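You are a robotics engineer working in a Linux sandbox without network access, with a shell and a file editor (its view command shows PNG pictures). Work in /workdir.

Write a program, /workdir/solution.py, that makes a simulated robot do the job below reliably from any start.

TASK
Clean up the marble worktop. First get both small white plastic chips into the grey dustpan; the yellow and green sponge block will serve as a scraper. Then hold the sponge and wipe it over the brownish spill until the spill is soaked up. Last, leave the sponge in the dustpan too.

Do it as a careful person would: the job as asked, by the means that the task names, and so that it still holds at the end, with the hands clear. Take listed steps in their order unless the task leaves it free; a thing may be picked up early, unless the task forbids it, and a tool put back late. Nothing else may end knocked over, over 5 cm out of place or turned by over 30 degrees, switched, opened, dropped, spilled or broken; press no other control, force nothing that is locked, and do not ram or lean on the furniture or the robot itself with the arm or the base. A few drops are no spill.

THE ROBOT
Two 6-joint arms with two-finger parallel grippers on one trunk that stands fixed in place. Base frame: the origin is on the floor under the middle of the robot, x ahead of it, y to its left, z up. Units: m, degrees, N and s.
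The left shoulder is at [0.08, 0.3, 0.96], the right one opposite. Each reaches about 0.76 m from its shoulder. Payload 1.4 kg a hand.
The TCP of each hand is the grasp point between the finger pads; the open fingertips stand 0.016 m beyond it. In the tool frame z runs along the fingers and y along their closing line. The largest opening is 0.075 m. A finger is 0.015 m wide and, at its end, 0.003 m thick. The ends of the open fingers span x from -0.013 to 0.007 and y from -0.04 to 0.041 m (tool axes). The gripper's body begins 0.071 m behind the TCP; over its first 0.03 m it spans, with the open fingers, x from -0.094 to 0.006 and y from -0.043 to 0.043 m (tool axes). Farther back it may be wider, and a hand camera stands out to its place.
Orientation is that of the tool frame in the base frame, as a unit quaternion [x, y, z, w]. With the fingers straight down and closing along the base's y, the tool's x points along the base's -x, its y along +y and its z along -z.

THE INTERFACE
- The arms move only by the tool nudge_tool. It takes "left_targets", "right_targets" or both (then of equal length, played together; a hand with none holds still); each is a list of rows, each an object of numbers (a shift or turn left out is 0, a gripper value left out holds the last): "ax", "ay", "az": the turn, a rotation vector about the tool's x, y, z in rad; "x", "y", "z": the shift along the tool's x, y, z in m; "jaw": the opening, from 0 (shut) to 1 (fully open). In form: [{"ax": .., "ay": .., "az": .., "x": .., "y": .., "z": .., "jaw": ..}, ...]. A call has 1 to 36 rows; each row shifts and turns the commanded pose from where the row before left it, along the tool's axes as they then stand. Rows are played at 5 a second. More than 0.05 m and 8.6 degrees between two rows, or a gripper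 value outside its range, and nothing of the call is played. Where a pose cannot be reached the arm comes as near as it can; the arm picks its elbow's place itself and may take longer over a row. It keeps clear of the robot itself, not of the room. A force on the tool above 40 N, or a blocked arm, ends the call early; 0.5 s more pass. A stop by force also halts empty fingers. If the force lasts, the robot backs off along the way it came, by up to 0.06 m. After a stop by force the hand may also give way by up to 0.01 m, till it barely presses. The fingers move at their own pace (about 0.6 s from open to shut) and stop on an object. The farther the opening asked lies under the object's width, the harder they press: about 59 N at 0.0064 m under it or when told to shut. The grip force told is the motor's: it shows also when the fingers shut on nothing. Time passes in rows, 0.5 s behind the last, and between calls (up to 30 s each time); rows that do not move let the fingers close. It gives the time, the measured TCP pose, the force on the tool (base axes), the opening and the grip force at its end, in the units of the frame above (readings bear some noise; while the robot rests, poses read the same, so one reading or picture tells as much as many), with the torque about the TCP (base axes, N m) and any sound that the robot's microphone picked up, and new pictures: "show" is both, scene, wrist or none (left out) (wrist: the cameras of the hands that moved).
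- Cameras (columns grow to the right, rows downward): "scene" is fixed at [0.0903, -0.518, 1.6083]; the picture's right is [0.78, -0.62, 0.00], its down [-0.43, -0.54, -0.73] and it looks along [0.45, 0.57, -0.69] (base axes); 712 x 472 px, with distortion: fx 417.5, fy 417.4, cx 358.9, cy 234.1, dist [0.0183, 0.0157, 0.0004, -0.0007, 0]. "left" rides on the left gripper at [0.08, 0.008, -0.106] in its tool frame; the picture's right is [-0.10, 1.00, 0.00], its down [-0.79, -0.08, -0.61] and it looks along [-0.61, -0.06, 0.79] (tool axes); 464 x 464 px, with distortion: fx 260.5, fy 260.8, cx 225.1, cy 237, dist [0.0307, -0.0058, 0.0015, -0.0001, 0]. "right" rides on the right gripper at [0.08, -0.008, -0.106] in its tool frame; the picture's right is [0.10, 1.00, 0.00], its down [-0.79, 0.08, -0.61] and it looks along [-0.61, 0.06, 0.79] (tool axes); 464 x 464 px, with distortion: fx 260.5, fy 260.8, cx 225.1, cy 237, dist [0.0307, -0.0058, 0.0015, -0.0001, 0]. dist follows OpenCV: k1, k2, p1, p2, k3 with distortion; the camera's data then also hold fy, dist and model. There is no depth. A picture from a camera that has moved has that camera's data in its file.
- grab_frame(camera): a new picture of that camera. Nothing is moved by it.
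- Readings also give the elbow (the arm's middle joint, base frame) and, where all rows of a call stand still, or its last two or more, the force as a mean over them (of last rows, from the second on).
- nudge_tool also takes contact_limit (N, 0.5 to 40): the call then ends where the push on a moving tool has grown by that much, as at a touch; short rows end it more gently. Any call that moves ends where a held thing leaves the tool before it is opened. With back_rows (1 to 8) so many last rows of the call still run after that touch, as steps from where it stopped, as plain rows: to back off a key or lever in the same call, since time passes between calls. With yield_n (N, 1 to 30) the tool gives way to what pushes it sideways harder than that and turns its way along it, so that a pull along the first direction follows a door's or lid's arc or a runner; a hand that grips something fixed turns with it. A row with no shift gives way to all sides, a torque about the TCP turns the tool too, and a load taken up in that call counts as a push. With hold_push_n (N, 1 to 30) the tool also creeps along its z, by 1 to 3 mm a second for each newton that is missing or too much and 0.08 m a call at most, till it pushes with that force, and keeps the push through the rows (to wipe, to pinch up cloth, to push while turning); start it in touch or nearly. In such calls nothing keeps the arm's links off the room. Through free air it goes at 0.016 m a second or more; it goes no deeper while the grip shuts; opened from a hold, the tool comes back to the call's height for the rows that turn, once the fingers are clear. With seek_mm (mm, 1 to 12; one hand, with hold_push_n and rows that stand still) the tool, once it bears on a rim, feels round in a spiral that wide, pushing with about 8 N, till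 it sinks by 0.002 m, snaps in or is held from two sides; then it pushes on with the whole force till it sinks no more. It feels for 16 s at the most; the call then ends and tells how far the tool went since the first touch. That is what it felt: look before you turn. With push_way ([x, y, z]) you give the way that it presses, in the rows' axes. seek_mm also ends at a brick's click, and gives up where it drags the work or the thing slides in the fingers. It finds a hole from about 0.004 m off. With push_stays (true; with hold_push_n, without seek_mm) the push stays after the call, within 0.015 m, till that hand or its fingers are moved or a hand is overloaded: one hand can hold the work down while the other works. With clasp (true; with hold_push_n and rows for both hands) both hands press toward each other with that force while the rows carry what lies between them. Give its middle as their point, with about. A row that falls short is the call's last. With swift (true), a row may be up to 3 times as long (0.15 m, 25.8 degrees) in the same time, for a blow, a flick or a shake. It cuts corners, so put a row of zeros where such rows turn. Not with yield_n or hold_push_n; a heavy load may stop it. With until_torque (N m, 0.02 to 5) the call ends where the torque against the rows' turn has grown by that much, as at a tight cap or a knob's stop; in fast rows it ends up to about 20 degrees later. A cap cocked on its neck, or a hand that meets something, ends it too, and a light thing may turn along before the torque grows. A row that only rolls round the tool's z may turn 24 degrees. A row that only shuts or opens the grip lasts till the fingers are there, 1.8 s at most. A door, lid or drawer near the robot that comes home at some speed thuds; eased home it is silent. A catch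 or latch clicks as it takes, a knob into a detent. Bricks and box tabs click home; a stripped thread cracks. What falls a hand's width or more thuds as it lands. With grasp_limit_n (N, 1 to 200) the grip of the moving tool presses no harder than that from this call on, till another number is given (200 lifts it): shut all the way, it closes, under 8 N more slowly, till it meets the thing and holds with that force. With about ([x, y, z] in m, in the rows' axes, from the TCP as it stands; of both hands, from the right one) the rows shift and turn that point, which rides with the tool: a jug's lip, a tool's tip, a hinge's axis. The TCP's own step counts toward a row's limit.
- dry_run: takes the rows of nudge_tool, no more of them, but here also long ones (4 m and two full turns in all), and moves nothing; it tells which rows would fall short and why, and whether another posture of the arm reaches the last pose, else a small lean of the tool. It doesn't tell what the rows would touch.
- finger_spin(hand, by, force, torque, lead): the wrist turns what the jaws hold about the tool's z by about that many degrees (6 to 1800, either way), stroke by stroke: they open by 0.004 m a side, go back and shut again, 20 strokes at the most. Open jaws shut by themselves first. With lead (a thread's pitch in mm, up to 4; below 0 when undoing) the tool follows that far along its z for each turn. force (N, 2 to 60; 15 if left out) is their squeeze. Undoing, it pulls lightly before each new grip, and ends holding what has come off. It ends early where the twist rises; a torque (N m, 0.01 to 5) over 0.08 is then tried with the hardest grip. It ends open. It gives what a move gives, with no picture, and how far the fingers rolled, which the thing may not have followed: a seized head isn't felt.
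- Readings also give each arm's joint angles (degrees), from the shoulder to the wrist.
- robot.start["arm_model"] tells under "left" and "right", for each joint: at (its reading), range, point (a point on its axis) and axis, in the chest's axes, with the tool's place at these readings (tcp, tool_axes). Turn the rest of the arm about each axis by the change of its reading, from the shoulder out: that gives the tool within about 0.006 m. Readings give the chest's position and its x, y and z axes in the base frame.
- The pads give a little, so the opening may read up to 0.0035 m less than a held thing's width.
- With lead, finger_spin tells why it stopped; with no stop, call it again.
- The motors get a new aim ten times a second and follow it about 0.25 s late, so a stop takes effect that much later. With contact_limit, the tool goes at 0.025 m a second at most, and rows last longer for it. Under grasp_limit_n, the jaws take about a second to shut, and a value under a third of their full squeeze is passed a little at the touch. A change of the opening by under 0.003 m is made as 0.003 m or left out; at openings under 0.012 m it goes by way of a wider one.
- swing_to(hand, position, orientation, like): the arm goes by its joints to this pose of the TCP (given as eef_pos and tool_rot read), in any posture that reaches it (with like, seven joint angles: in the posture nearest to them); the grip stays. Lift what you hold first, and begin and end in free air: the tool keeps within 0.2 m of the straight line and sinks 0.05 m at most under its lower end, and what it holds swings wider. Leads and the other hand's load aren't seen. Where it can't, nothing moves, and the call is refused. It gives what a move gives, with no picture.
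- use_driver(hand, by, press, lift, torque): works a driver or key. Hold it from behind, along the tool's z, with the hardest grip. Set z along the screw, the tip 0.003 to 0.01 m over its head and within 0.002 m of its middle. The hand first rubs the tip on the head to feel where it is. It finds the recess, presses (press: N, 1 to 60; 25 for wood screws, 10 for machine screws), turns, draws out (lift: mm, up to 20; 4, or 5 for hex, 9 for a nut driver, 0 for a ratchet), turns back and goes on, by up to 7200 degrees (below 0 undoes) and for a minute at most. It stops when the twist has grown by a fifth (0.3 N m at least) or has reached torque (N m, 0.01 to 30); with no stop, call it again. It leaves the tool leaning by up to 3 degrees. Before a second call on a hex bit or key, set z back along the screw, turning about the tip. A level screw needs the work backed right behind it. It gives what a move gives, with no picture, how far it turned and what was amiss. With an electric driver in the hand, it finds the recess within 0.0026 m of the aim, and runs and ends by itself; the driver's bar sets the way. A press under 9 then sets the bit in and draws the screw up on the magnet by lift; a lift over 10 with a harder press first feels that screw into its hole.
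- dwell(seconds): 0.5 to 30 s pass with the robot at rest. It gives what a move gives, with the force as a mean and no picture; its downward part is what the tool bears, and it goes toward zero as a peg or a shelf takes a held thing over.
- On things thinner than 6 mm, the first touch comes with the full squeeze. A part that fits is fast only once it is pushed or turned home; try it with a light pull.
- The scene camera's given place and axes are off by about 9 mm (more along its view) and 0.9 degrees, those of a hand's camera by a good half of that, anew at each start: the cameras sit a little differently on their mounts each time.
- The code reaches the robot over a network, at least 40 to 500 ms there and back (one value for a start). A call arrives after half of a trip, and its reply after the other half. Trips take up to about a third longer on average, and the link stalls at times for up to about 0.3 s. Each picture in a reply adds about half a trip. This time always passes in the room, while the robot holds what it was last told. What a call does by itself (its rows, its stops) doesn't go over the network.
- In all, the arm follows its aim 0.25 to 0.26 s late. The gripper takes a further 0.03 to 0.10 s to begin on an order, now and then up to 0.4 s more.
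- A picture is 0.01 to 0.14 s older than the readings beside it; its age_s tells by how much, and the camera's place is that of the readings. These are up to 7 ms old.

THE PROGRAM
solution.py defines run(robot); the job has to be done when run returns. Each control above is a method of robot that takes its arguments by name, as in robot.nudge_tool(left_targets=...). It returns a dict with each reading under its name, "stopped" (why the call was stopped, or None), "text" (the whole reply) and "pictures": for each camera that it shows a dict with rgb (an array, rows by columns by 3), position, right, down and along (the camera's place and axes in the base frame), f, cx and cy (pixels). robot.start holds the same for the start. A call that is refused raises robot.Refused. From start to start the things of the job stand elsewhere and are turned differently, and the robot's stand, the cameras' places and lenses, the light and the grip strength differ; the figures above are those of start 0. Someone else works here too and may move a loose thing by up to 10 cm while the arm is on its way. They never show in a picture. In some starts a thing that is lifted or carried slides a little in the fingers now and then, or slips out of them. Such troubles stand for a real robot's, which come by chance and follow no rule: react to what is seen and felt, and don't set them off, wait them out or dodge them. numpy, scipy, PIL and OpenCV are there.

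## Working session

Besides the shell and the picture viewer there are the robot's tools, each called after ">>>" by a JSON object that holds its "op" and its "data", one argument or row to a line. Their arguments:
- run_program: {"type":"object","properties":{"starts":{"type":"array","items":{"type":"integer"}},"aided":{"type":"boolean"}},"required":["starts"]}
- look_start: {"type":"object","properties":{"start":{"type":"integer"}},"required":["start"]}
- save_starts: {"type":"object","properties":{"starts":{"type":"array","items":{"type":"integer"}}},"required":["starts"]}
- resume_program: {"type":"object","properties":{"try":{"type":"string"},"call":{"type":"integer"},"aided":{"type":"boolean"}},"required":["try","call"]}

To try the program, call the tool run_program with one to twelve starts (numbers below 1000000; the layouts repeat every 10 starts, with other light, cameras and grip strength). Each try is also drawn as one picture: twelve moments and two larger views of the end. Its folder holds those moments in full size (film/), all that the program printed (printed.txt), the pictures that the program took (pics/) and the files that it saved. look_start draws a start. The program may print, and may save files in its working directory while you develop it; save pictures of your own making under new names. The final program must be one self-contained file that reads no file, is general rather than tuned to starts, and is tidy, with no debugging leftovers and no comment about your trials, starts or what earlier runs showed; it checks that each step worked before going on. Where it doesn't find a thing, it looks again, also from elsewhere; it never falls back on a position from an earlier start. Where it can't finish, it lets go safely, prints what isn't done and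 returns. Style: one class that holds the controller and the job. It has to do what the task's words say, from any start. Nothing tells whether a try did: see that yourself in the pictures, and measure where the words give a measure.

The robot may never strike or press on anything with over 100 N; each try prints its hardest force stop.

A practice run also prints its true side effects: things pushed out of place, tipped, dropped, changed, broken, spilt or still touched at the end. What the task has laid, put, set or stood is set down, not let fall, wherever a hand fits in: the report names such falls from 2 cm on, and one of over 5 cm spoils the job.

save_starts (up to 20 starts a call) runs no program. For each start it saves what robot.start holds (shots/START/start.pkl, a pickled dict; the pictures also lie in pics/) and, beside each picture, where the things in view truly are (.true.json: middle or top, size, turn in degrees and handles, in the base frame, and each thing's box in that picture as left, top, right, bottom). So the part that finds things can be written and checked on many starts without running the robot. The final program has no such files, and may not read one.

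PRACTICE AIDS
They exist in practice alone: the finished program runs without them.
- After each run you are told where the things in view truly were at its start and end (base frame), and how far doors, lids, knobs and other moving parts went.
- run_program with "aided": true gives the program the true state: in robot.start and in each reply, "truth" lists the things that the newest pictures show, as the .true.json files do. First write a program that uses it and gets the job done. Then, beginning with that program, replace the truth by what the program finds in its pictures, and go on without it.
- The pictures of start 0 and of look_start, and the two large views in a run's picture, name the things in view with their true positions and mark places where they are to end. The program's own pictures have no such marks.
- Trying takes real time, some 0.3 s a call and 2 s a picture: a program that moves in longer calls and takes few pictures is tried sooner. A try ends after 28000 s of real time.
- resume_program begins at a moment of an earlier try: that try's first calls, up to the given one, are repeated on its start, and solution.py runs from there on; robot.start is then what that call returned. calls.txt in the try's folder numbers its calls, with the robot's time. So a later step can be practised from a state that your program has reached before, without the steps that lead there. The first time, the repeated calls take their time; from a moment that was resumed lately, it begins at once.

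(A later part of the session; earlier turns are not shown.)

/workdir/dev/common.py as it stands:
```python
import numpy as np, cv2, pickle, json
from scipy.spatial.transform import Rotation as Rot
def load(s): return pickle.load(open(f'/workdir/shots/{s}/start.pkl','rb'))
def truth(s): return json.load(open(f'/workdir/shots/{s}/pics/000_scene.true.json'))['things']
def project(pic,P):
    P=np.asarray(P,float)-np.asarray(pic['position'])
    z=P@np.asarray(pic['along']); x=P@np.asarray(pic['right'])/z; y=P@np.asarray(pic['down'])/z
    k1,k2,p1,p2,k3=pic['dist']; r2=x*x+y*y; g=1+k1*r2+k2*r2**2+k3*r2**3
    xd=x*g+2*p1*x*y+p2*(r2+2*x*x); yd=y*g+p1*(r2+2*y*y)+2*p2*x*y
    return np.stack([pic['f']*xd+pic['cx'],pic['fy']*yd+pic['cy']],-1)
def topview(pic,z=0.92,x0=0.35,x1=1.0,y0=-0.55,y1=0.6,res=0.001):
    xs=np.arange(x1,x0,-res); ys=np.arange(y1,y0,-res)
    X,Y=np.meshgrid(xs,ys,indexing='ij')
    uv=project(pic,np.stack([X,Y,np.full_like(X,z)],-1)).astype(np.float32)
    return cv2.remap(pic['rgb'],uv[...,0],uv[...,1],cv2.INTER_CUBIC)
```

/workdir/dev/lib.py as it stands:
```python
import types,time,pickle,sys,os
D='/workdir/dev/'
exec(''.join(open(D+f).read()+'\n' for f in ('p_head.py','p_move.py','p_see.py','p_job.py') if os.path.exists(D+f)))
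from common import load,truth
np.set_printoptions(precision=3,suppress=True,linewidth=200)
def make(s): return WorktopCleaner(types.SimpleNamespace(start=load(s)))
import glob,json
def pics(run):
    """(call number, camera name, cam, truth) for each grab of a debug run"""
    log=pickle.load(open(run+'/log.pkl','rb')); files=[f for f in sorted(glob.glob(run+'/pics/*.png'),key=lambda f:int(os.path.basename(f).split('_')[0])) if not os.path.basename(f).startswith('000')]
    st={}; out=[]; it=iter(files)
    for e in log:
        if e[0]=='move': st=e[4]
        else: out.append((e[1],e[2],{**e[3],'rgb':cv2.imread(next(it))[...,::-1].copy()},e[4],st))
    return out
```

```bash
cd /workdir/dev && cat p_see.py; cat debug.py; cat rs.sh s.sh
```

```text
    # ------------------------------------------------------------------ reading pictures

    @staticmethod
    def top_view(cam, z=TOP):
        """The picture's log colours laid out on the worktop, and each cell's place."""
        grid = np.stack(np.meshgrid(np.arange(*MAP_X, CELL), np.arange(*MAP_Y, CELL), [z], indexing="ij"), -1)[:, :, 0]
        return sample(log_colours(cam), project(cam, grid)), grid

    def find_edge(self, cam):
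        """The worktop's front edge, from its blue band: x as a polynomial of y."""
        view, grid = self.top_view(cam)
        view = cv2.GaussianBlur(view, (9, 1), 0)
        blue = np.nan_to_num(view[..., 2] - view[..., 0])
        step = np.zeros_like(blue)
        step[:-3] = np.clip(blue[:-3] - blue[3:], 0, 0.3) * (blue[:-3] > 0.12)
        ys = grid[0, :, 1]
        lines = [(slope, x) for slope in np.arange(-0.12, 0.121, 0.005) for x in np.arange(0.37, 0.62, CELL)]
        rows = np.rint((np.array(lines) @ np.stack([ys, np.ones_like(ys)]) - MAP_X[0]) / CELL).astype(int)
        scores = step[rows.clip(0, len(step) - 1), np.arange(len(ys))].mean(1)
        slope, x = lines[int(np.argmax(scores))]
        return np.array([slope, x + 0.003]) if scores.max() > 0.03 else None

    def find_clutter(self, cam, edge):
        """Places at the back of the worktop that are too dark or too colourful for marble."""
        view, grid = (cells[::3, ::3] for cells in self.top_view(cam))
        shade = view.mean(2) - np.nanmedian(view)
        return grid[((np.ptp(view, axis=2) > 0.5) | (shade < -0.9)) & (np.abs(grid[..., 0] - edge - 0.27) < 0.07)
                    & (np.abs(grid[..., 1] + 0.25) < 0.27)]

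    @staticmethod
    def fingertip_shift(wide, narrow, pose):
        """A hand camera's offset in tool axes, from pictures with wide and narrow jaws, or None."""
        position, rotation = pose
        darker = (log_colours(narrow) - log_colours(wide)).max(2) > 0.25
        rows, columns = np.indices(darker.shape)
        tips = position + FINGERTIPS @ rotation.T
        seen = []
        for tip, root in zip(project(wide, tips), project(wide, tips - 0.02 * rotation[:, 2])):
            finger = blobs(darker & (np.hypot(columns - tip[0], rows - tip[1]) < 36), 40)
            if not finger:
                return None
            pixels = np.argwhere(finger[0])[:, ::-1]
            seen.append(pixels[np.argsort(pixels @ (root - tip))[:5]].mean(0))
        fit = least_squares(lambda shift: np.r_[(project(wide, tips - rotation @ shift) - seen).ravel(), shift / 0.003],
                            np.zeros(3), x_scale=0.005)
        return fit.x if np.abs(fit.fun[:4]).max() < 3.5 and norm(fit.x) < 0.02 else None

    @staticmethod
    def sponge_masks(cam):
        """For each patch that may be the sponge, the masks of its green layer and of all of it."""
        r, g, b = np.moveaxis(cv2.GaussianBlur(log_colours(cam), (0, 0), 0.7), -1, 0)
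        tint = (r + g) / 2 - b
        deep = morph((g - r > 0.18) & (g - b > 0.08), cv2.MORPH_OPEN, 3)
        green = morph((g - r > 0.1) & (g - b > 0.0), cv2.MORPH_OPEN, 3)
        yellow = (tint > 0.3) & around((tint > 0.45) & (r - g < 0.2) & ~green, 2, 3)
        for pad in [pad for pad in blobs(morph(green, cv2.MORPH_CLOSE, 3), 20) if deep[pad].mean() > 0.2][:6]:
            yield pad, next(whole for whole in blobs(morph(pad | yellow, cv2.MORPH_CLOSE, 5), 20) if whole[pad].any())

    def find_sponge(self, cam, near, within, **hints):
        """The sponge's pose if it shows within a distance of a place, or None."""
        for masks in self.sponge_masks(cam):
            ray = cast(cam, np.argwhere(masks[1]).mean(0)[::-1], TOP + SPONGE[2] / 2)[0] - cam["position"]
            by_size = cam["f"] * SPONGE[0] / np.sqrt(masks[1].sum())
            middle = cam["position"] + ray * min(1.0, by_size / norm(ray))
            if (np.abs(middle - near)[:2] < np.add(within, 0.03)).all() and abs(middle[2] - TOP) < 0.1:
                sponge = self.fit_sponge(cam, masks, middle, **hints)
                if sponge["misfit"] < 0.06 and (np.abs(sponge["at"] - near)[:2] < within).all():
                    return sponge
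        return None

    @staticmethod
    def fit_sponge(cam, masks, middle, pivot=None, play=0.02, known_yaw=None):
        """The sponge's pose from its outlines.

        For a hand camera, pivot is the TCP: its true height is then fitted too, and its lean
        within about the play (rad).
        "standing" tells that it is on a long side, with its green face to the left of its yaw.
        """
        ways = heading(np.arange(0, 360, 15))[:, :2].T
        reach, clipped = [], []
        for mask in masks:
            pixels = np.argwhere(mask)[:, ::-1]
            outermost = pixels[np.argmax(pixels @ ways, 0)]
            reach.append((pixels @ ways).max(0))
            clipped.append(((outermost < 2) | (outermost > np.array(mask.shape[::-1]) - 3)).any(1))
        flat = [rounded_box(*SPONGE[:2], low, SPONGE[2]) for low in (SPONGE[2] - PAD, 0.001)]
        standing = [box[:, [0, 2, 1]] + [0, -SPONGE[2] / 2, SPONGE[1] / 2] for box in flat]

        def misses(v, boxes):
            view = cam if pivot is None else moved_camera(cam, -v[3] * UP, [v[4], v[5], 0], pivot)
            # The green layer of a standing sponge may be mostly hidden behind the yellow one.
            cuts, weights = (clipped, (1.0, 0.4)) if boxes is flat else ((True, clipped[1]), (1.0, 1.0))
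            out = []
            for box, seen, cut, weight in zip(boxes, reach, cuts, weights):
                miss = (project(view, placed(box, v[0], v[1], v[2] * 100)) @ ways).max(0) - seen
                out.append(weight * np.where(cut, np.minimum(miss, 0), miss))
            return np.concatenate(out + [v[3:] / [0.004, play, play]])

        span, away = np.sqrt(masks[1].sum()) + 30, heading(bearing(middle - cam["position"]))
        guesses = [(flat, [known_yaw], 0.02)] if known_yaw is not None else []
        fits = []
        for boxes, yaws, enough in (*guesses, (flat, range(0, 180, 30), 0.008), (standing, range(0, 360, 60), 0)):
            for yaw in yaws:
                start = min(([*(middle + beyond * away)[:2], yaw / 100, 0, 0, 0] for beyond in (0, 0.015, 0.03, 0.045)),
                            key=lambda v: np.abs(misses(np.array(v), boxes)).sum())
                fit = least_squares(misses, start, args=(boxes,), loss="soft_l1",
                                    x_scale=[0.01, 0.01, 0.1, 0.01, 0.05, 0.05], max_nfev=30)
                errors = np.abs(fit.fun) / span * (1.0 if boxes is flat else 2.5)
                fits.append({"at": np.array([*fit.x[:2], TOP + fit.x[3]]), "yaw": fit.x[2] * 100, "lean": fit.x[4:],
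                             "standing": boxes is standing, "whole": not np.any(clipped[0]),
                             "misfit": errors[:-3].mean(), "doubt": errors.mean()})
            best = min(fits, key=lambda each: each["doubt"])
            if best["doubt"] < enough:
                break
        return best

    @staticmethod
    def pan_edges():
        """Points along the dustpan's edges, the way across each, and which side is the brighter."""
        d, w = PAN_HALF_DEPTH, PAN_HALF_WIDTH
        lines = [((-d, 0.002 - w, 0), (-d, w - 0.002, 0), (-1, 0, 0), 1),
                 ((PAN_LIP - d, 0.01 - w, 0.002), (PAN_LIP - d, w - 0.01, 0.002), (1, 0, 0), 1),
                 ((d, -w, PAN_WALL), (d, w, PAN_WALL), (1, 0, 0), 0)]
        for side in (-1, 1):
            lines += [((-d, side * (w - 0.002), 0), (PAN_LIP - d, side * w, 0.01), (0, side, 0), 1),
                      ((PAN_LIP - d, side * w, 0.01), (0.05, side * w, PAN_WALL), (0, side, 0), 0),
                      ((0.05, side * w, PAN_WALL), (d, side * w, PAN_WALL), (0, side, 0), 0)]
        return (np.vstack([np.linspace(a, b, 16) for a, b, _, _ in lines]),
                np.repeat([line[2] for line in lines], 16, 0), np.repeat([line[3] for line in lines], 16))

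    def find_pan(self, cam, near, within):
        """The dustpan's middle and the way from its lip to its handle as (x, y, yaw), or None."""
        grey = log_colours(cam).mean(2)
        view, grid = self.top_view(cam)
        plain = np.where(view[..., 2] - view[..., 0] > 0.3, np.nan, view.mean(2))[::2, ::2].astype(np.float32)
        across = np.linspace(-0.09, 0.09, 7)
        strips = np.array([(g - PAN_HALF_DEPTH, s, 0) for g in (-0.008, 0.02, 0.055) for s in across])
        spots = grid[::3, ::3].reshape(-1, 3)
        spots = spots[(np.abs(spots[:, :2] - near[:2]) < within).all(1)]
        guesses = []
        for yaw in near[2] + np.arange(-45, 46, 5):
            cells = (placed(strips, spots[:, 0], spots[:, 1], yaw)[..., 1::-1] - [MAP_Y[0], MAP_X[0]]) / (2 * CELL)
            before, lip, floor = np.moveaxis(sample(plain, cells).reshape(-1, 3, len(across)), 1, 0)
            scores = np.nan_to_num(np.clip(before - lip, -0.3, 0.4) + np.clip(floor - lip, -0.3, 0.4)
                                   - np.abs(lip - np.sort(lip, 1)[:, 2:3]).clip(0, 0.4)).mean(1)
            guesses += [(scores[i], *spots[i, :2], yaw) for i in np.argsort(-scores)[:3]]
        points, ways, signed = self.pan_edges()

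        def match(poses):
            inner, outer = (sample(grey, project(cam, placed(points + k * ways, *poses.T))) for k in (-0.002, 0.002))
            step = np.nan_to_num(outer - inner)
            return np.tanh(np.where(signed, step, np.abs(step)) / 0.25).mean(1)

        def climb(pose):
            nearby = np.stack(np.meshgrid(*[np.arange(-2, 3)] * 3), -1).reshape(-1, 3)
            slides = pose + np.outer(np.arange(-0.04, 0.041, 0.002), heading(pose[2] + 90))
            pose = slides[np.argmax(match(slides))]
            for size in (0.002, 0.002, 0.001, 0.0005):
                poses = pose + nearby * [size, size, size * 500]
                pose = poses[np.argmax(match(poses))]
            return pose

        poses = np.array([climb(near)] + [climb(np.array(guess[1:])) for guess in sorted(guesses, reverse=True)[:10]])
        scores = match(poses)
        return poses[np.argmax(scores)] if scores.max() > 0.35 else None

    def chip_spots(self, cam, low, high):
        """Places between two corners that look like a chip, as (score, place), the best first."""
        grey = log_colours(cam).min(2)
        axes = [np.arange(a - 0.025, b + 0.025, 0.001) for a, b in zip(low, high)]
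        grid = np.stack(np.meshgrid(*axes, [TOP], indexing="ij"), -1)[:, :, 0]
        tops, feet = (sample(grey, project(cam, grid + h * UP)) for h in (CHIP[2], 0))
        if not np.isfinite(feet).any():
            return []
        grid, level = grid[25:-25, 25:-25], np.nanmedian(feet)
        to_camera, off_pan = cam["position"] - grid, ~self.in_pan(grid, 0.012)

        def at(view, offset):
            i, j = np.rint(offset[:2] * 1000).astype(int) + 25
            return view[i:i + grid.shape[0], j:j + grid.shape[1]]

        face = [(0, 0), (0, 4), (0, -4)] + [(a, b) for a in (-13.5, 13.5) for b in (-4, 4)]
        rim = [(a, b) for a in (-12, 0, 12) for b in (-12.5, 12.5)] + [(a, b) for a in (-22, 22) for b in (-5, 5)]
        model = np.pad(face + [(-8, 0), (8, 0)] + rim, ((0, 0), (0, 1))) / 1000
        yaws, scores = range(0, 180, 15), []
        for yaw in yaws:
            offsets = placed(model, 0, 0, yaw) * [1, 1, 0]
            values = np.array([at(tops, offset) for offset in offsets[:9]])
            # A side that faces the camera hides the worktop next to it: look beside its foot.
            ring = np.sort([np.where(to_camera @ offset > 0, at(feet, offset), at(tops, offset))
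                            for offset in offsets[9:]], 0)
            bright = values[:7].mean(0)
            outline, holes = np.minimum(bright - ring[-4:].mean(0), 0.3), np.clip(bright - values[7:].max(0), 0, 0.35)
            dark_ground = np.maximum(level - 0.35 - ring[6], 0) * off_pan
            dimness = np.clip(level + 0.25 - bright, 0, 0.15)
            scores.append(np.nan_to_num(outline + 0.6 * holes - values[:7].std(0) - dark_ground - dimness))
        best, turns = np.max(scores, 0), np.take(yaws, np.argmax(scores, 0))
        peaks = (best > 0.05) & (best == cv2.dilate(best, np.ones((11, 11))))
        spots = []
        for score, place, yaw in sorted(zip(best[peaks], grid[peaks], turns[peaks]), key=lambda spot: -spot[0]):
            if all(gaps(place, *other[:2], turn, CHIP) > 0.005 for _, other, turn in spots):
                spots.append((score, place, yaw))
        return [spot[:2] for spot in spots]

    @staticmethod
    def new_marks(cam, earlier):
        """The places of small bright or dark things that an earlier picture doesn't show."""
        now, then = fine_detail(cam["rgb"]), fine_detail(earlier)
        new = np.maximum(np.minimum(now, now - then), np.minimum(-now, then - now)) > 0.13
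        return [cast(cam, np.argwhere(mark).mean(0)[::-1], TOP + CHIP[2])[0] - CHIP[2] * UP
                for mark in blobs(morph(morph(new, cv2.MORPH_CLOSE, 5), cv2.MORPH_OPEN, 3), 25) if mark.sum() < 1000]

    def brownness(self, cam):
        """How much browner than the marble each cell of the top view is."""
        view, grid = self.top_view(cam)
        r, g, b = np.moveaxis(cv2.GaussianBlur(view, (0, 0), 0.8), -1, 0)
        tint = (r + g) / 2 - b
        strip = (np.abs(grid[..., 0] - 0.6) < 0.07) & np.isfinite(tint)
        tint = np.nan_to_num(tint - np.median(tint[strip]))
        return np.where((r - g > -0.04) & (r - g < 0.3), tint, 0), grid



# ---------------- development hooks (not part of the final program)
import pickle, time, traceback, sys
PROBE = VERBOSE
np.set_printoptions(precision=3, suppress=True, linewidth=220)
def _short(v):
    if isinstance(v, dict): return '{cam}' if 'rgb' in v else '{' + ', '.join(f'{k}={_short(x)}' for k, x in v.items()) + '}'
    if callable(v): return ''
    if isinstance(v, np.ndarray): return str(np.round(v, 4)) if v.size < 7 else f'<{v.shape}>'
    if isinstance(v, (tuple, list)): return '(' + ', '.join(_short(x) for x in v[:4]) + ')'
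    if isinstance(v, (float, np.floating)): return '%.4g' % v
    return str(v)
class _Proxy:
    def __init__(s, robot): s.r = robot; s.start = robot.start; s.Refused = robot.Refused; s.n = 0; s.t = 0; s.log = []; s.truth = None; s.depth = 0; s.last = {}; s.snaps = {}
    def nudge_tool(s, **k):
        o = s.r.nudge_tool(**k); s.n += 1; s.t = o['time']
        h = 'left' if 'left_targets' in k else 'right'
        s.log.append(('move', s.n, h, k, {a: b for a, b in o.items() if a != 'pictures'}))
        if o['stopped'] or 'reach' in o['text'] or 'sound' in o['text']: print(' ' * s.depth, '!!', s.n, o['stopped'], [l for l in o['text'].split('\n') if not l.startswith(('left_', 'right_', 'chest', 'time'))][:3])
        return o
    def grab_frame(s, camera):
        o = s.r.grab_frame(camera=camera); s.n += 1
        if o.get('truth'):
            for i, t in enumerate(x for x in o['truth'] if x['name'] in ('dustpan', 'sponge', 'corner block')):
                if camera != 'scene' and t['name'] != 'sponge': continue
                txt = f"{t['name'][:6]} {t['centre']} {t.get('yaw', '')} {t.get('tilt', '')} {t.get('foot_top_z', t.get('top_z'))}"
                if t['name'] == 'dustpan': txt += ' C=' + str(np.array(t['centre']) + 0.0615 * heading(t['yaw']))
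                if txt not in s.last: print(' ' * s.depth, '   TRUE', txt); s.last[txt] = 1
        s.log.append(('pic', s.n, camera, {a: b for a, b in o['pictures'][camera].items() if a != 'rgb'}, o.get('truth')))
        return o
def _wrap(name, mode):
    f = getattr(WorktopCleaner, name)
    def g(self, *a, **k):
        p = self.robot
        if mode == 'in': print(' ' * p.depth + f'[{p.n} {p.t:.0f}s] {name}', *map(_short, a)); p.depth += 1
        if mode == 'in': p.snaps.setdefault(p.n, pickle.dumps({k: v for k, v in self.__dict__.items() if k != 'robot'}) if name in ('scrape_once', 'wipe', 'move_pan') else None)
        t0 = time.process_time()
        try: r = f(self, *a, **k)
        finally:
            if mode == 'in': p.depth -= 1
        if mode == 'out': print(' ' * p.depth + f'[{p.n}] {name} ->', _short(r), self.state[a[0] + '_grip_force'] if name == 'holds_sponge' else '', '%.1fs' % (time.process_time() - t0) if time.process_time() - t0 > 1 else '')
        if mode == 'move':
            pos, R = self.pose(a[0]); goal = a[1][-1]
            e = (pos - goal[0]) * 1000
            if PROBE and {sys._getframe(i).f_code.co_name for i in (1, 2)} & {'push_along', 'lift_pan_along'}: p.grab_frame('scene')
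            print(' ' * p.depth + f'[{p.n}] {a[0][0]} {r} at', pos, 'err', e.round(0), 'rot', np.degrees(turn_between(goal[1], R)).round(1), 'F', self.state[a[0] + '_wrist_force'], 'w', self.state[a[0] + '_width'])
        return r
    setattr(WorktopCleaner, name, g)
for _n in 'align_hand_camera align_scene_camera take_sponge lay_sponge move_pan lift_pan_along scrape_once hold_pan wipe nudge_sponge grip_sponge lookout locate_sponge let_go'.split(): _wrap(_n, 'in')
for _n in 'jaws sight_sponge sponge_in chips_in handover_spot spot_in_pan find_pan find_edge holds_sponge spill_in'.split():
    if hasattr(WorktopCleaner, _n): _wrap(_n, 'out')
_wrap('follow', 'move')
_press = WorktopCleaner.press
def _p(self, h, *a):
    _press(self, h, *a); print(' ' * self.robot.depth + f'[{self.robot.n}] {h[0]} press', self.pose(h)[0], 'F', self.state[h + '_wrist_force'], 'w', self.state[h + '_width'])
WorktopCleaner.press = _p
def run(robot):
    import io, contextlib
    p = _Proxy(robot); j = WorktopCleaner(p); buf = open('dbg.txt', 'w', buffering=1)
    with contextlib.redirect_stdout(buf):
        try: j.run()
        except Exception: traceback.print_exc(file=sys.stdout)
        print('mounts', j.mounts, 'leans', {h: np.degrees(v) for h, v in j.leans.items()}, 'sinks', j.sinks, 'scene', j.scene_error, 'edge', j.edge, 'disp', j.disparity)
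    buf.close(); t = open('dbg.txt').read()
    print('undone', len(j.undone), {k: t.count('] ' + k) for k in ('take_sponge', 'lay_sponge', 'scrape_once', 'lift_pan_along', 'wipe ', 'holds_sponge -> False', 'locate_sponge', 'nudge_sponge')}, '!!', t.count('!!'), [l for l in t.split('\n') if l.startswith(('Stopped', 'Not done')) or 'Error' in l])
    pickle.dump(p.snaps, open('snaps.pkl', 'wb'))
    pickle.dump(p.log, open('log.pkl', 'wb'))
#!/bin/bash
# rs.sh RUN CALL BODYFILE [verbose] : build a program that resumes at a snapshot
cd /workdir/dev; ./build.sh ${4:-debug}
python3 - "$1" "$2" "$3" <<'P'
import sys,pickle,base64
run,n,body=sys.argv[1],int(sys.argv[2]),sys.argv[3]
snap=pickle.load(open(f'/workdir/runs/{run}/snaps.pkl','rb'))[n]
from common import load
st=load(int(run.split('start')[1])%60)
keep={'arm_model':st['arm_model'],'scene':{k:v for k,v in st['pictures']['scene'].items() if k!='rgb'}}
s=open('../solution.py').read()
s+=f'''
import base64
_S=pickle.loads(base64.b64decode({base64.b64encode(snap)!r})); _K=pickle.loads(base64.b64decode({base64.b64encode(pickle.dumps(keep))!r}))
_init=WorktopCleaner.__init__
def _i(self,robot):
    robot.start=dict(robot.start); robot.start['arm_model']=_K['arm_model']; robot.start['pictures']={{'scene':_K['scene']}}
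    _init(self,robot); self.__dict__.update(_S); robot.n={n}
WorktopCleaner.__init__=_i
'''+open(body).read()
open('../solution.py','w').write(s)
P
#!/bin/bash
# s.sh RUN FROM TO : compact log
awk -v a="$2" -v b="$3" '{ if (match($0,/\[[0-9]+[] ]/) && RSTART<8) n=substr($0,RSTART+1,RLENGTH-2)+0 } n>=a && n<=b' /workdir/runs/$1/dbg.txt | grep -v "holds_sponge -> True" | sed -E 's/ rot \[[^]]*\]//; s/ True at//; s/  +/ /g; s/\[ /[/g; s/ \]/]/g; s/TRUE/T/' | cut -c1-150
```

```bash
cd /workdir/dev && ./s.sh 037_start59 140 330 | head -190
```

```text
[140 200s] lookout right <(12, 3)>
 [141] r [0.497 -0.445 0.981] err [-2. 2. -1.] F [-3.1, 0.6, -1.8] w 0.0368
 [142] r [0.502 -0.448 0.982] err [3. -1. 2.] F [3.8, -1.3, 1.0] w 0.0368
 T sponge [0.509, -0.451, 0.97] 0.989
[144] find_pan -> [0.521 -0.014 77.25] 
[144] chips_in -> ([0.599 -0.223 0.92], [0.631 -0.276 0.92]) 
[144 205s] scrape_once [0.631 -0.276 0.92] <(23, 3)>
 [144 205s] hold_pan
 [145] jaws -> 0.008 
 [146] l [0.513 0.061 1.032] err [-1. -2. 7.] F [-0.4, 1.5, -2.0] w 0.008
 [147] l [0.526 0.056 0.938] err [-1. -1. -10.] F [-2.7, 1.2, -1.5] w 0.008
 [148] l press [0.534 0.052 0.936] F [4.0, -2.0, 8.3] w 0.008
 [149] r [0.596 -0.345 0.989] err [-1. 2. 7.] F [-2.8, 0.7, -0.7] w 0.0368
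 [150] r [0.597 -0.346 0.98] err [-0. 0. 0.] F [1.7, -0.4, 0.9] w 0.0368
 T sponge [0.605, -0.346, 0.968] 0.987
 [152] r [0.6 -0.347 0.96] err [2. -1. 5.] F [-0.1, 0.5, 2.2] w 0.0368
 [153] r [0.596 -0.347 0.953] err [-1. -0. -3.] F [-4.4, 0.7, -0.2] w 0.0368
 [154] r press [0.6 -0.348 0.946] F [1.0, 0.2, 4.7] w 0.0371
 [155] r [0.635 -0.307 0.938] err [15. -17. -8.] F [-8.3, -1.6, 4.4] w 0.0371
 [156] r [0.593 -0.255 0.939] err [16. 5. 2.] F [7.3, -3.7, 6.4] w 0.0371
 [157] r [0.503 -0.215 0.944] err [-10. 5. 5.] F [5.5, -1.2, 4.8] w 0.0371
 [158] r [0.529 -0.172 0.942] err [-14. -7. -3.] F [-6.8, -5.4, 5.4] w 0.0371
 [159] r [0.53 -0.049 0.948] err [9. 8. 6.] F [-3.7, -4.5, 4.0] w 0.0371
 [160] r False at [0.522 -0.058 0.954] err [-12. 11. -28.] F [-1.3, -0.9, -1.0] w 0.0368
 [161] r [0.517 -0.063 0.984] err [-5. -5. -6.] F [-7.1, -3.1, -3.8] w 0.0368
 T sponge [0.523, -0.057, 0.969] 0.989
 [163] l False at [0.536 0.052 0.987] err [-5. 3. -38.] F [-8.6, 5.0, -3.8] w 0.008
 [164] l [0.541 0.049 1.01] err [1. 0. -15.] F [-3.7, 2.0, -3.8] w 0.008
 [165] l [0.542 0.048 1.03] err [1. -1. 5.] F [11.2, -5.5, 6.7] w 0.008
 [166] l [0.166 0.528 1.022] err [-0. 1. -3.] F [2.8, 3.0, 3.1] w 0.008
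 [167] jaws -> 0.0746 
 [167 257s] lookout right <(12, 3)>
 [168] r [0.501 -0.447 0.978] err [2. -0. -5.] F [-0.7, 0.2, -0.7] w 0.0368
 [169] r [0.499 -0.447 0.98] err [0. -0. -0.] F [4.7, -2.1, 1.4] w 0.0368
 T sponge [0.506, -0.45, 0.968] 0.986
 T corner [0.528, -0.002, 0.932] 116.0 1 [0.924, 0.94]
 T corner [0.475, -0.111, 0.93] 77.0 6 [0.92, 0.939]
 [171] find_pan -> [0.522 -0.014 77.25] 
 [171] chips_in -> ([0.531 -0.004 0.92], [0.475 -0.117 0.92]) 
[171 261s] scrape_once [0.475 -0.117 0.92] <(8, 3)>
 [171 261s] hold_pan
 [172] jaws -> 0.0083 
 [173] l [0.513 0.066 1.033] err [-2. 2. 8.] F [-3.4, 2.2, -2.2] w 0.0083
 [174] l [0.528 0.055 0.943] err [-0. -1. -5.] F [6.4, -3.0, 2.5] w 0.0083
 [175] l press [0.535 0.05 0.936] F [1.9, -0.8, 5.9] w 0.0083
 [176] r [0.497 -0.447 1.019] err [-1. 1. -5.] F [0.1, -0.8, -2.8] w 0.0368
 [177] r [0.401 -0.147 1.] err [-0. 0. 6.] F [-4.3, -4.6, -3.3] w 0.0368
 [178] r [0.403 -0.146 0.985] err [1. 1. 5.] F [-0.1, 0.3, 2.1] w 0.0368
 T sponge [0.405, -0.149, 0.967] 0.986
 [180] r [0.404 -0.148 0.956] err [2. -1. 0.] F [-3.0, -2.1, 0.6] w 0.0368
 [181] r press [0.403 -0.148 0.94] F [-0.9, 0.3, 2.8] w 0.0368
 [182] r False at [0.417 -0.136 0.931] err [-36. -25. -9.] F [-12.5, -6.1, 4.8] w 0.0365
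 [183] r False at [0.419 -0.137 0.947] err [17. 11. -23.] F [2.8, 6.0, 2.9] w 0.0368
 [184] r [0.379 -0.152 0.964] err [15. 9. -5.] F [4.3, 4.1, 1.4] w 0.0368
 T sponge [0.381, -0.157, 0.947] 0.968
 [186] l False at [0.536 0.05 0.987] err [-7. 4. -38.] F [-11.5, 7.4, -5.4] w 0.0083
 [187] l [0.545 0.045 1.012] err [2. -1. -13.] F [-2.8, 2.1, -4.2] w 0.0083
 [188] l [0.543 0.046 1.028] err [-0. 0. 3.] F [0.2, -0.5, -0.8] w 0.0083
 [189] l [0.165 0.531 1.025] err [-0. 4. -0.] F [2.4, 2.0, 2.8] w 0.0083
 [190] jaws -> 0.0749 
 [190 298s] lookout right <(12, 3)>
 [191] r [0.376 -0.154 0.983] err [-2. -2. -4.] F [0.3, 0.0, -1.5] w 0.0368
 [192] r [0.496 -0.446 1.022] err [-3. 1. -2.] F [1.4, 1.0, -0.8] w 0.0368
 [193] r [0.502 -0.448 0.987] err [3. -1. 7.] F [3.6, -2.1, 2.8] w 0.0368
 T sponge [0.508, -0.453, 0.976] 0.999
 T corner [0.528, -0.001, 0.932] 116.0 1 [0.924, 0.94]
 T sponge [0.508, -0.452, 0.976] 0.999
 [195] find_pan -> [0.522 -0.014 77.25] 
 [195] chips_in -> ([0.475 -0.118 0.92], [0.53 -0.004 0.92]) 
[195 304s] scrape_once [0.475 -0.118 0.92] <(8, 3)>
 [195 304s] hold_pan
 [196] jaws -> 0.007 
 [197] l [0.509 0.061 1.026] err [-5. -3. 1.] F [-10.3, 6.9, -6.3] w 0.007
 [198] l [0.529 0.055 0.953] err [2. -2. 5.] F [1.5, -2.5, 3.1] w 0.007
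 [199] l press [0.536 0.051 0.936] F [2.9, -2.3, 7.8] w 0.007
 [200] r [0.502 -0.447 1.02] err [1. 0. -5.] F [-6.6, 2.2, -4.5] w 0.0368
 [201] r [0.399 -0.147 0.998] err [-3. 1. 4.] F [-0.5, -1.2, 0.8] w 0.0368
 [202] r [0.403 -0.148 0.982] err [1. 0. 2.] F [0.1, 1.0, 2.4] w 0.0368
 T sponge [0.404, -0.151, 0.965] 0.987
 [204] r [0.403 -0.148 0.956] err [1. 0. 1.] F [2.5, 0.9, 2.2] w 0.0368
 [205] r press [0.402 -0.148 0.937] F [-2.2, -0.1, 2.0] w 0.0368
 [206] r False at [0.417 -0.136 0.927] err [-37. -25. -10.] F [-13.7, -7.2, 4.8] w 0.0365
 [207] r False at [0.418 -0.136 0.941] err [16. 11. -25.] F [2.1, 4.3, 1.7] w 0.0368
 [208] r [0.404 -0.14 0.963] err [13. 8. 0.] F [5.9, 5.6, 2.2] w 0.0368
 T sponge [0.406, -0.146, 0.947] 0.973
 [210] l False at [0.536 0.052 0.987] err [-5. 4. -38.] F [-6.8, 3.1, -3.8] w 0.007
 [211] l [0.543 0.049 1.016] err [2. 1. -9.] F [11.6, -6.3, 5.1] w 0.007
 [212] l [0.167 0.531 1.026] err [2. 4. 1.] F [1.7, 5.4, 4.1] w 0.007
 [213] jaws -> 0.0742 
 [213 340s] lookout right <(12, 3)>
 [214] r [0.403 -0.142 0.98] err [-1. -2. -4.] F [-1.4, -0.9, -2.9] w 0.0368
 [215] r [0.499 -0.447 1.026] err [0. -1. 2.] F [2.5, -0.4, 0.2] w 0.0368
 [216] r [0.499 -0.447 0.982] err [-0. -0. 2.] F [3.0, -2.1, 1.4] w 0.0368
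 T sponge [0.505, -0.452, 0.972] 0.999
 T corner [0.475, -0.111, 0.93] 76.0 6 [0.92, 0.939]
 T sponge [0.505, -0.452, 0.971] 0.998
 [218] find_pan -> [0.522 -0.013 77.25] 
 [218] chips_in -> ([0.531 -0.004 0.92], [0.475 -0.118 0.92]) 
[218 346s] scrape_once [0.475 -0.118 0.92] <(8, 3)>
 [218 346s] hold_pan
 [219] jaws -> 0.008 
 [220] l [0.513 0.059 1.028] err [-1. -5. 3.] F [0.8, 1.0, -0.5] w 0.008
 [221] l [0.526 0.056 0.939] err [-1. -1. -9.] F [8.6, -5.0, 3.2] w 0.008
 [222] l press [0.533 0.052 0.936] F [2.3, -3.4, 7.6] w 0.008
 [223] r [0.498 -0.447 1.02] err [1. -1. -5.] F [-0.7, 1.2, -3.1] w 0.0368
 [224] r [0.399 -0.147 0.998] err [-3. 1. 4.] F [-4.7, -4.6, -2.4] w 0.0368
 [225] r [0.402 -0.147 0.983] err [0. 1. 3.] F [1.2, 1.8, 1.9] w 0.0368
 T sponge [0.404, -0.151, 0.967] 0.995
 [227] r [0.403 -0.148 0.956] err [1. -0. 1.] F [0.4, 0.7, 1.4] w 0.0368
 [228] r press [0.403 -0.148 0.935] F [-0.3, 0.7, 2.7] w 0.0368
 [229] r False at [0.417 -0.136 0.928] err [-38. -25. -7.] F [-12.2, -6.8, 4.2] w 0.0365
 [230] r False at [0.418 -0.136 0.943] err [17. 11. -23.] F [1.1, 1.5, 0.3] w 0.0368
 [231] r [0.377 -0.153 0.962] err [14. 8. -3.] F [4.6, 3.6, 1.3] w 0.0368
 T sponge [0.379, -0.158, 0.946] 0.973
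 [233] l False at [0.536 0.051 0.986] err [-5. 3. -39.] F [-11.7, 5.6, -4.9] w 0.008
 [234] l [0.541 0.048 1.013] err [0. 0. -12.] F [-5.8, 2.6, -3.8] w 0.008
 [235] l [0.541 0.05 1.026] err [1. 1. 1.] F [-4.4, 2.0, -4.9] w 0.008
 [236] l [0.164 0.53 1.023] err [-2. 4. -2.] F [1.6, 4.0, 3.1] w 0.008
 [237] jaws -> 0.0746 
 [237 383s] lookout right <(12, 3)>
 [238] r [0.375 -0.154 0.981] err [-1. -2. -3.] F [0.3, -0.1, -3.4] w 0.0368
 [239] r [0.497 -0.446 1.02] err [-2. 1. -4.] F [4.8, -1.5, 2.1] w 0.0368
 [240] r [0.501 -0.447 0.985] err [3. -0. 5.] F [2.8, -0.5, 1.0] w 0.0368
 T sponge [0.508, -0.452, 0.976] 1.004
 T corner [0.475, -0.112, 0.93] 76.0 5 [0.92, 0.939]
 [242] find_pan -> [0.521 -0.013 77.25] 
 [242] chips_in -> ([0.475 -0.118 0.92], [0.53 -0.004 0.92]) 
[242] handover_spot -> [0.47 -0.17 -30.] 
[242 389s] lay_sponge right 0.4705 -0.17 -30
 [243] r [0.458 -0.163 0.983] err [-2. 1. 1.] F [-1.7, -2.1, 0.2] w 0.0368
 [244] r [0.459 -0.163 0.978] err [-1. 1. 3.] F [-1.1, -0.1, 1.7] w 0.0368
 T sponge [0.465, -0.164, 0.965] 0.993
 [246] r [0.462 -0.164 0.959] err [1. 1. 1.] F [2.5, 1.3, 1.5] w 0.0368
 [247] r [0.464 -0.165 0.948] err [4. -1. 3.] F [2.0, 2.5, 3.6] w 0.0371
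 [247 395s] let_go right
 [248] jaws -> 0.0749 
 [249] r [0.461 -0.168 0.983] err [-3. -3. -12.] F [0.1, -1.4, -2.4] w 0.0749
 T sponge [0.487, -0.17, 0.936] 0.952
 [250] sight_sponge -> {at=[0.491 -0.174 0.92], yaw=160.1, lean=[0.057 -0.032], standing=False, whole=True, misfit=0.002487, doubt=0.003047} 
[251] r [0.461 -0.169 1.03] err [1. -0. 5.] F [-2.4, -1.1, -3.1] w 0.0749
[252] r [0.166 -0.529 1.026] err [-0. -3. 1.] F [2.9, -3.0, 4.2] w 0.0749
[252 403s] lay_sponge left 0.5105 0.45 10
 [252 403s] take_sponge left ((36, 0.012), (42, 0.012), (30, 0.012), (22, 0.012))
 [252] handover_spot -> [0.47 -0.17 -30.] 
 [252 403s] lay_sponge right 0.4705 -0.17 -30
 [252 403s] take_sponge right ((36, 0.012), (42, 0.012), (30, 0.012), (22, 0.012))
 [253] r [0.475 -0.168 1.027] err [-4. 2. 2.] F [-3.8, -2.0, -2.1] w 0.0749
 [254] r [0.484 -0.167 1.005] err [5. 3. 5.] F [4.1, 1.9, 3.9] w 0.0749
 [255] r [0.478 -0.171 0.986] err [-1. -1. -9.] F [1.6, 1.2, -0.2] w 0.0749
 [256] sight_sponge -> {at=[0.49 -0.173 0.92], yaw=-19.82, lean=[0.005 -0.006], standing=False, whole=True, misfit=0.001773, doubt=0.001758} 
 [256 409s] grip_sponge right -19.82 (36, 0.012)
 [257] r [0.48 -0.169 0.972] err [1. 0. 1.] F [5.3, 1.7, 2.2] w 0.0749
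 T sponge [0.486, -0.17, 0.936] 0.952
 [258] sight_sponge -> {at=[0.49 -0.171 0.92], yaw=-19.5, lean=[-0. 0.], standing=False, whole=True, misfit=0.002044, doubt=0.001942} 
 [259] r [0.48 -0.168 0.949] err [1. -1. 5.] F [0.7, 0.6, 1.8] w 0.0749
 [260] r [0.479 -0.167 0.946] err [0. -0. 2.] F [-2.8, -2.7, -0.8] w 0.0749
 [261] jaws -> 0.0378 
 !! 262 stopped in row 3 (right hand): the held thing left the tool; the commanded pose is now the measured one ["right joints allow a turn about the 
 [263] r [0.479 -0.169 0.976] err [-1. -1. -5.] F [3.5, 1.8, -0.7] w 0.0349
 T sponge [0.486, -0.17, 0.963] 0.982
 [265] r [0.46 -0.162 0.983] err [-0. 2. -0.] F [2.9, 0.7, -0.3] w 0.0349
 [266] r [0.461 -0.163 0.979] err [0. 2. 3.] F [6.4, 3.3, 2.2] w 0.0349
 T sponge [0.468, -0.165, 0.966] 0.985
 [268] r [0.461 -0.164 0.963] err [1. -0. 4.] F [3.0, 1.6, 1.6] w 0.0349
 [269] r [0.46 -0.165 0.951] err [0. -1. 5.] F [-1.2, -0.4, 0.5] w 0.0349
 [269 423s] let_go right
 [270] jaws -> 0.0749 
 [271] r [0.46 -0.166 0.986] err [-1. -1. -9.] F [-2.9, -0.9, -2.6] w 0.0749
 T sponge [0.467, -0.166, 0.936] 0.952
 [272] sight_sponge -> {at=[0.471 -0.17 0.92], yaw=150, lean=[0. 0.001], standing=False, whole=True, misfit=0.001958, doubt=0.001881} 
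 [273] r [0.46 -0.166 1.034] err [0. -0. 9.] F [-5.1, -3.1, -4.3] w 0.0749
 [274] r [0.168 -0.528 1.027] err [2. -2. 2.] F [1.8, -2.9, 2.8] w 0.0749
 [275] l [0.429 -0.131 1.028] err [-1. 4. 3.] F [-5.0, 6.9, -2.6] w 0.0746
 [276] l [0.44 -0.145 0.999] err [0. 1. -1.] F [-8.4, 11.1, -4.9] w 0.0746
 [277] l [0.442 -0.149 0.992] err [3. -3. -3.] F [5.3, -6.4, 0.9] w 0.0746
 [278] sight_sponge -> {at=[0.467 -0.171 0.92], yaw=151, lean=[0.045 -0.013], standing=False, whole=True, misfit=0.002368, doubt=0.002771} 
 [278 440s] grip_sponge left -29.05 (45, 0.026)
 [279] l [0.443 -0.157 0.979] err [-2. 2. 8.] F [1.5, -1.3, 2.1] w 0.0746
 [280] l [0.444 -0.159 0.972] err [-0. 0. 1.] F [-3.8, 4.3, -0.1] w 0.0746
 [281] sight_sponge -> {at=[0.467 -0.172 0.919], yaw=-28.88, lean=[0. -0.001], standing=False, whole=True, misfit=0.002744, doubt=0.002671} 
 [282] l [0.45 -0.165 0.949] err [6. -6. 5.] F [3.3, -3.7, 3.7] w 0.0746
 [283] l [0.448 -0.163 0.948] err [4. -5. 4.] F [3.2, -6.1, 4.9] w 0.0746
 [284] l [0.445 -0.16 0.948] err [1. -1. 4.] F [-4.3, 7.0, 0.5] w 0.0746
 [285] l [0.445 -0.16 0.948] err [1. -1. 4.] F [0.4, -0.5, 3.7] w 0.0746
 [286] l [0.443 -0.158 0.948] err [-1. 1. 4.] F [-4.2, 5.7, -0.4] w 0.0746
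 [287] jaws -> 0.0362 
 !! 288 stopped in row 3 (left hand): the held thing left the tool; the commanded pose is now the measured one ["left joints allow a turn about the to
 [289] l [0.441 -0.156 0.968] err [-1. 1. -13.] F [-2.0, 2.9, -3.1] w 0.0362
 T sponge [0.464, -0.164, 0.951] 0.972
 [291] l [0.425 -0.135 1.016] err [4. -2. 6.] F [4.5, -5.8, 2.7] w 0.0362
```

```bash
cd /workdir/dev && cat ed.py && cat a12.py | head -60 && python3 a12.py x 037 029 2>&1 | tail -30; ./s.sh 037_start58 0 1000 | grep -n "move_pan\|lift_pan\|jaws -> 0.01\|Stopped" | head -40
```

```text
class F:
    def __init__(s,name): s.name='/workdir/dev/'+name; s.s=open(s.name).read()
    def sub(s,a,b,n=1):
        assert a in s.s,a; s.s=s.s.replace(a,b) if n==0 else s.s.replace(a,b,n); return s
    def between(s,a,b,new):
        i=s.s.index(a); k=s.s.index(b,i) if b else len(s.s); s.s=s.s[:i]+new+s.s[k:]; return s
    def __enter__(s): return s
    def __exit__(s,t,*a):
        if t is None: open(s.name,'w').write(s.s)
import sys; sys.path.insert(0,'/workdir/dev')
from lib import *
import re
def tr(t):
    pan=[x for x in t if x['name']=='dustpan']; ch=[x for x in t if x['name']=='corner block']
    if not pan: return None
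    p=pan[0]; c=np.array(p['centre'])+0.0615*heading(p['yaw']); pose=np.array([c[0],c[1],nearest_turn(p['yaw']+180,60,360)])
    return pose,[(np.array(x['centre']),x.get('yaw',0),x.get('tilt',0)) for x in ch]
def show(pose,ch):
    o=[]
    for c,y,t in ch:
        a,l=relative(c,*pose); o.append('%4.0f %4.0f %3.0f%s'%((a[0]+.11)*1000,l[0]*1000,nearest_turn(y-pose[2],0),'^' if c[2]>.935 else ' '))
    return ' | '.join(o)
tot=0
for run in sorted(sum((glob.glob('/workdir/runs/%s_*'%p) for p in sys.argv[2:]),[])):
    txt=open(run+'/dbg.txt').read(); log=pickle.load(open(run+'/log.pkl','rb'))
    P=[(e[1],tr(e[4])) for e in log if e[0]=='pic' and e[2]=='scene' and e[4]]
    P=[p for p in P if p[1]]
    for m in re.finditer(r'\[(\d+) \d+s\] scrape_once \[([^\]]*)\] <\((\d+)',txt):
        n=int(m.group(1)); a=[p for p in P if p[0]<=n][-1][1]
        nx=re.search(r'\[(\d+)\] chips_in',txt[m.end():]); b=[p for p in P if p[0]<=int(nx.group(1))][-1][1]
        d=norm((a[0]-b[0])[:2]); aim=np.array(m.group(2).split(),float); tot+=1
        bad=len(b[1]) and any(relative(c,*b[0])[0][0]+.11<0.05 and min(norm(c-x[0]) for x in a[1])>0.01 for c,_,_ in b[1])
        if sys.argv[1]=='all' or d>0.015 or m.group(3)=='8' or bad:
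            print(run[-11:],n,'L' if m.group(3)!='8' else 'S','pan%3.0f'%(d*1000),show(*a),' -> ',show(*b))
print(tot)
029_start43 168 L pan  1  167   39 -85  | -208  -91  25   ->   167   39 -85  |  -15   35  85 
029_start43 197 S pan  6  167   39 -85  |  -15   35  85   ->   167   39 -85  |  126    8 -66 
029_start48 149 L pan 18 -103   13 -13  | -145  -12 -77   ->     6   74   1  |  107   27 -87 
029_start48 175 S pan  1    6   74   1  |  107   27 -87   ->   130   54  28  |  138   29  79 
029_start49 141 L pan  1  -90 -121 -38  | -134 -165  37   ->   112   15 -69  |   26   51  55 
029_start69 139 L pan  4  -89  -89 -44  | -137 -129  31   ->   106  -11 -90  |   38   30  41 
029_start69 165 S pan  4  106  -11 -90  |   38   30  41   ->   107  -11 -90  |  110   76  49 
037_start49 145 L pan  0  -97  -93 -44  | -146 -133  31   ->   115  -15 -84  |  -11   14 -28 
037_start49 171 S pan  0  115  -15 -84  |  -11   14 -28   ->   154   -9  83  |  130    3   3 
037_start58 155 L pan  3 -110   10 -13  | -152  -15 -77   ->    38   46  11  |  115   -3 -85 
037_start58 181 S pan  0   38   46  11  |  115   -3 -85   ->   119   81   0  |  115   -4 -85 
037_start59 144 L pan  0  -78 -122 -38  | -123 -166  37   ->   116   -7  39  |   -3   20   0 
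037_start59 171 S pan  0  116   -7  39  |   -3   20   0   ->   117   -7  39  |   -3   20   0 
037_start59 195 S pan  0  117   -7  39  |   -3   20   0   ->   117   -7  39  |   -3   20  -1 
037_start59 218 S pan  0  117   -7  39  |   -3   20  -1   ->   117   -7  39  |   -4   20  -1 
037_start69 140 L pan  7  -91  -91 -44  | -140 -130  31   ->   112   -9 -86  |   11   10  -6 
037_start69 166 S pan  5  112   -9 -86  |   11   10  -6   ->   125   -6 -81  |  119   23  28 
037_start79 145 L pan  1  -72 -118 -38  | -116 -162  37   ->   105   -4 -56  |  -17   14  66 
037_start79 169 S pan  0  105   -4 -56  |  -17   14  66   ->   105   -4 -56  |  -13   10  72 
037_start79 190 S pan  1  105   -4 -56  |  -13   10  72   ->   105   -4 -57  |   -4    5  79 
037_start79 210 S pan  0  105   -4 -57  |   -4    5  79   ->   128    2 -58  |  125  -23 -58 
52
14: [9] jaws -> 0.0154 
17: [14] jaws -> 0.0145 
22: [20] jaws -> 0.0145 
69:[63 75s] move_pan 
77: [69 87s] lift_pan_along left (0.13, 36) ([0.563 0.036 -1.75], [0.538 0.066 8.222], [0.521 0.048 18.194], [0.509 0.04 28.167])
97: [86 117s] lift_pan_along right (0.115, 38) ([0.496 0.077 47.111], [0.501 0.086 55.289], [0.506 0.088 63.467], [0.514 0.088 71.644])
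284:[239 363s] move_pan 
291: [245 377s] lift_pan_along right (0.115, 38) ([0.544 0.088 88.5], [0.529 0.086 79.475], [0.518 0.086 70.45], [0.51 0.086 61.425])
314: [264 410s] lift_pan_along left (0.13, 36) ([0.503 0.059 43.125], [0.51 0.036 34.15], [0.518 0.04 25.175], [0.53 0.054 16.2])
318: [268] jaws -> 0.0177 
330: [276 432s] lift_pan_along left (0.13, 36) ([0.501 0.062 41.875], [0.511 0.034 33.15], [0.519 0.04 24.425], [0.531 0.054 15.7])
333: [279] jaws -> 0.0177 
345: [287 454s] lift_pan_along left (0.13, 36) ([0.499 0.062 40.625], [0.511 0.036 32.15], [0.52 0.04 23.675], [0.531 0.056 15.2])
348: [290] jaws -> 0.0177 
360: [298 475s] lift_pan_along left (0.13, 36) ([0.496 0.062 39.125], [0.512 0.036 30.95], [0.521 0.04 22.775], [0.532 0.056 14.6])
363: [301] jaws -> 0.0179 
375: [309 496s] lift_pan_along left (0.13, 36) ([0.492 0.063 37.875], [0.515 0.038 27.969], [0.527 0.05 18.062], [0.543 0.066 8.156])
378: [312] jaws -> 0.0177 
390: [320 518s] lift_pan_along left (0.13, 36) ([0.49 0.064 36.625], [0.516 0.038 27.031], [0.528 0.05 17.438], [0.544 0.066 7.844])
393: [323] jaws -> 0.0177 
405: [331 539s] lift_pan_along left (0.13, 36) ([0.487 0.064 35.625], [0.517 0.04 26.281], [0.529 0.052 16.938], [0.544 0.068 7.594])
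408: [334] jaws -> 0.0179 
420: [342 561s] lift_pan_along left (0.13, 36) ([0.483 0.066 33.875], [0.518 0.04 24.969], [0.53 0.054 16.062], [0.545 0.068 7.156])
423: [345] jaws -> 0.0179 
435: [353 582s] lift_pan_along left (0.13, 36) ([0.478 0.067 32.375], [0.52 0.04 23.844], [0.531 0.056 15.312], [0.546 0.068 6.781])
438: [356] jaws -> 0.0177 
441:Stopped: the dustpan can't be brought to its place.
```

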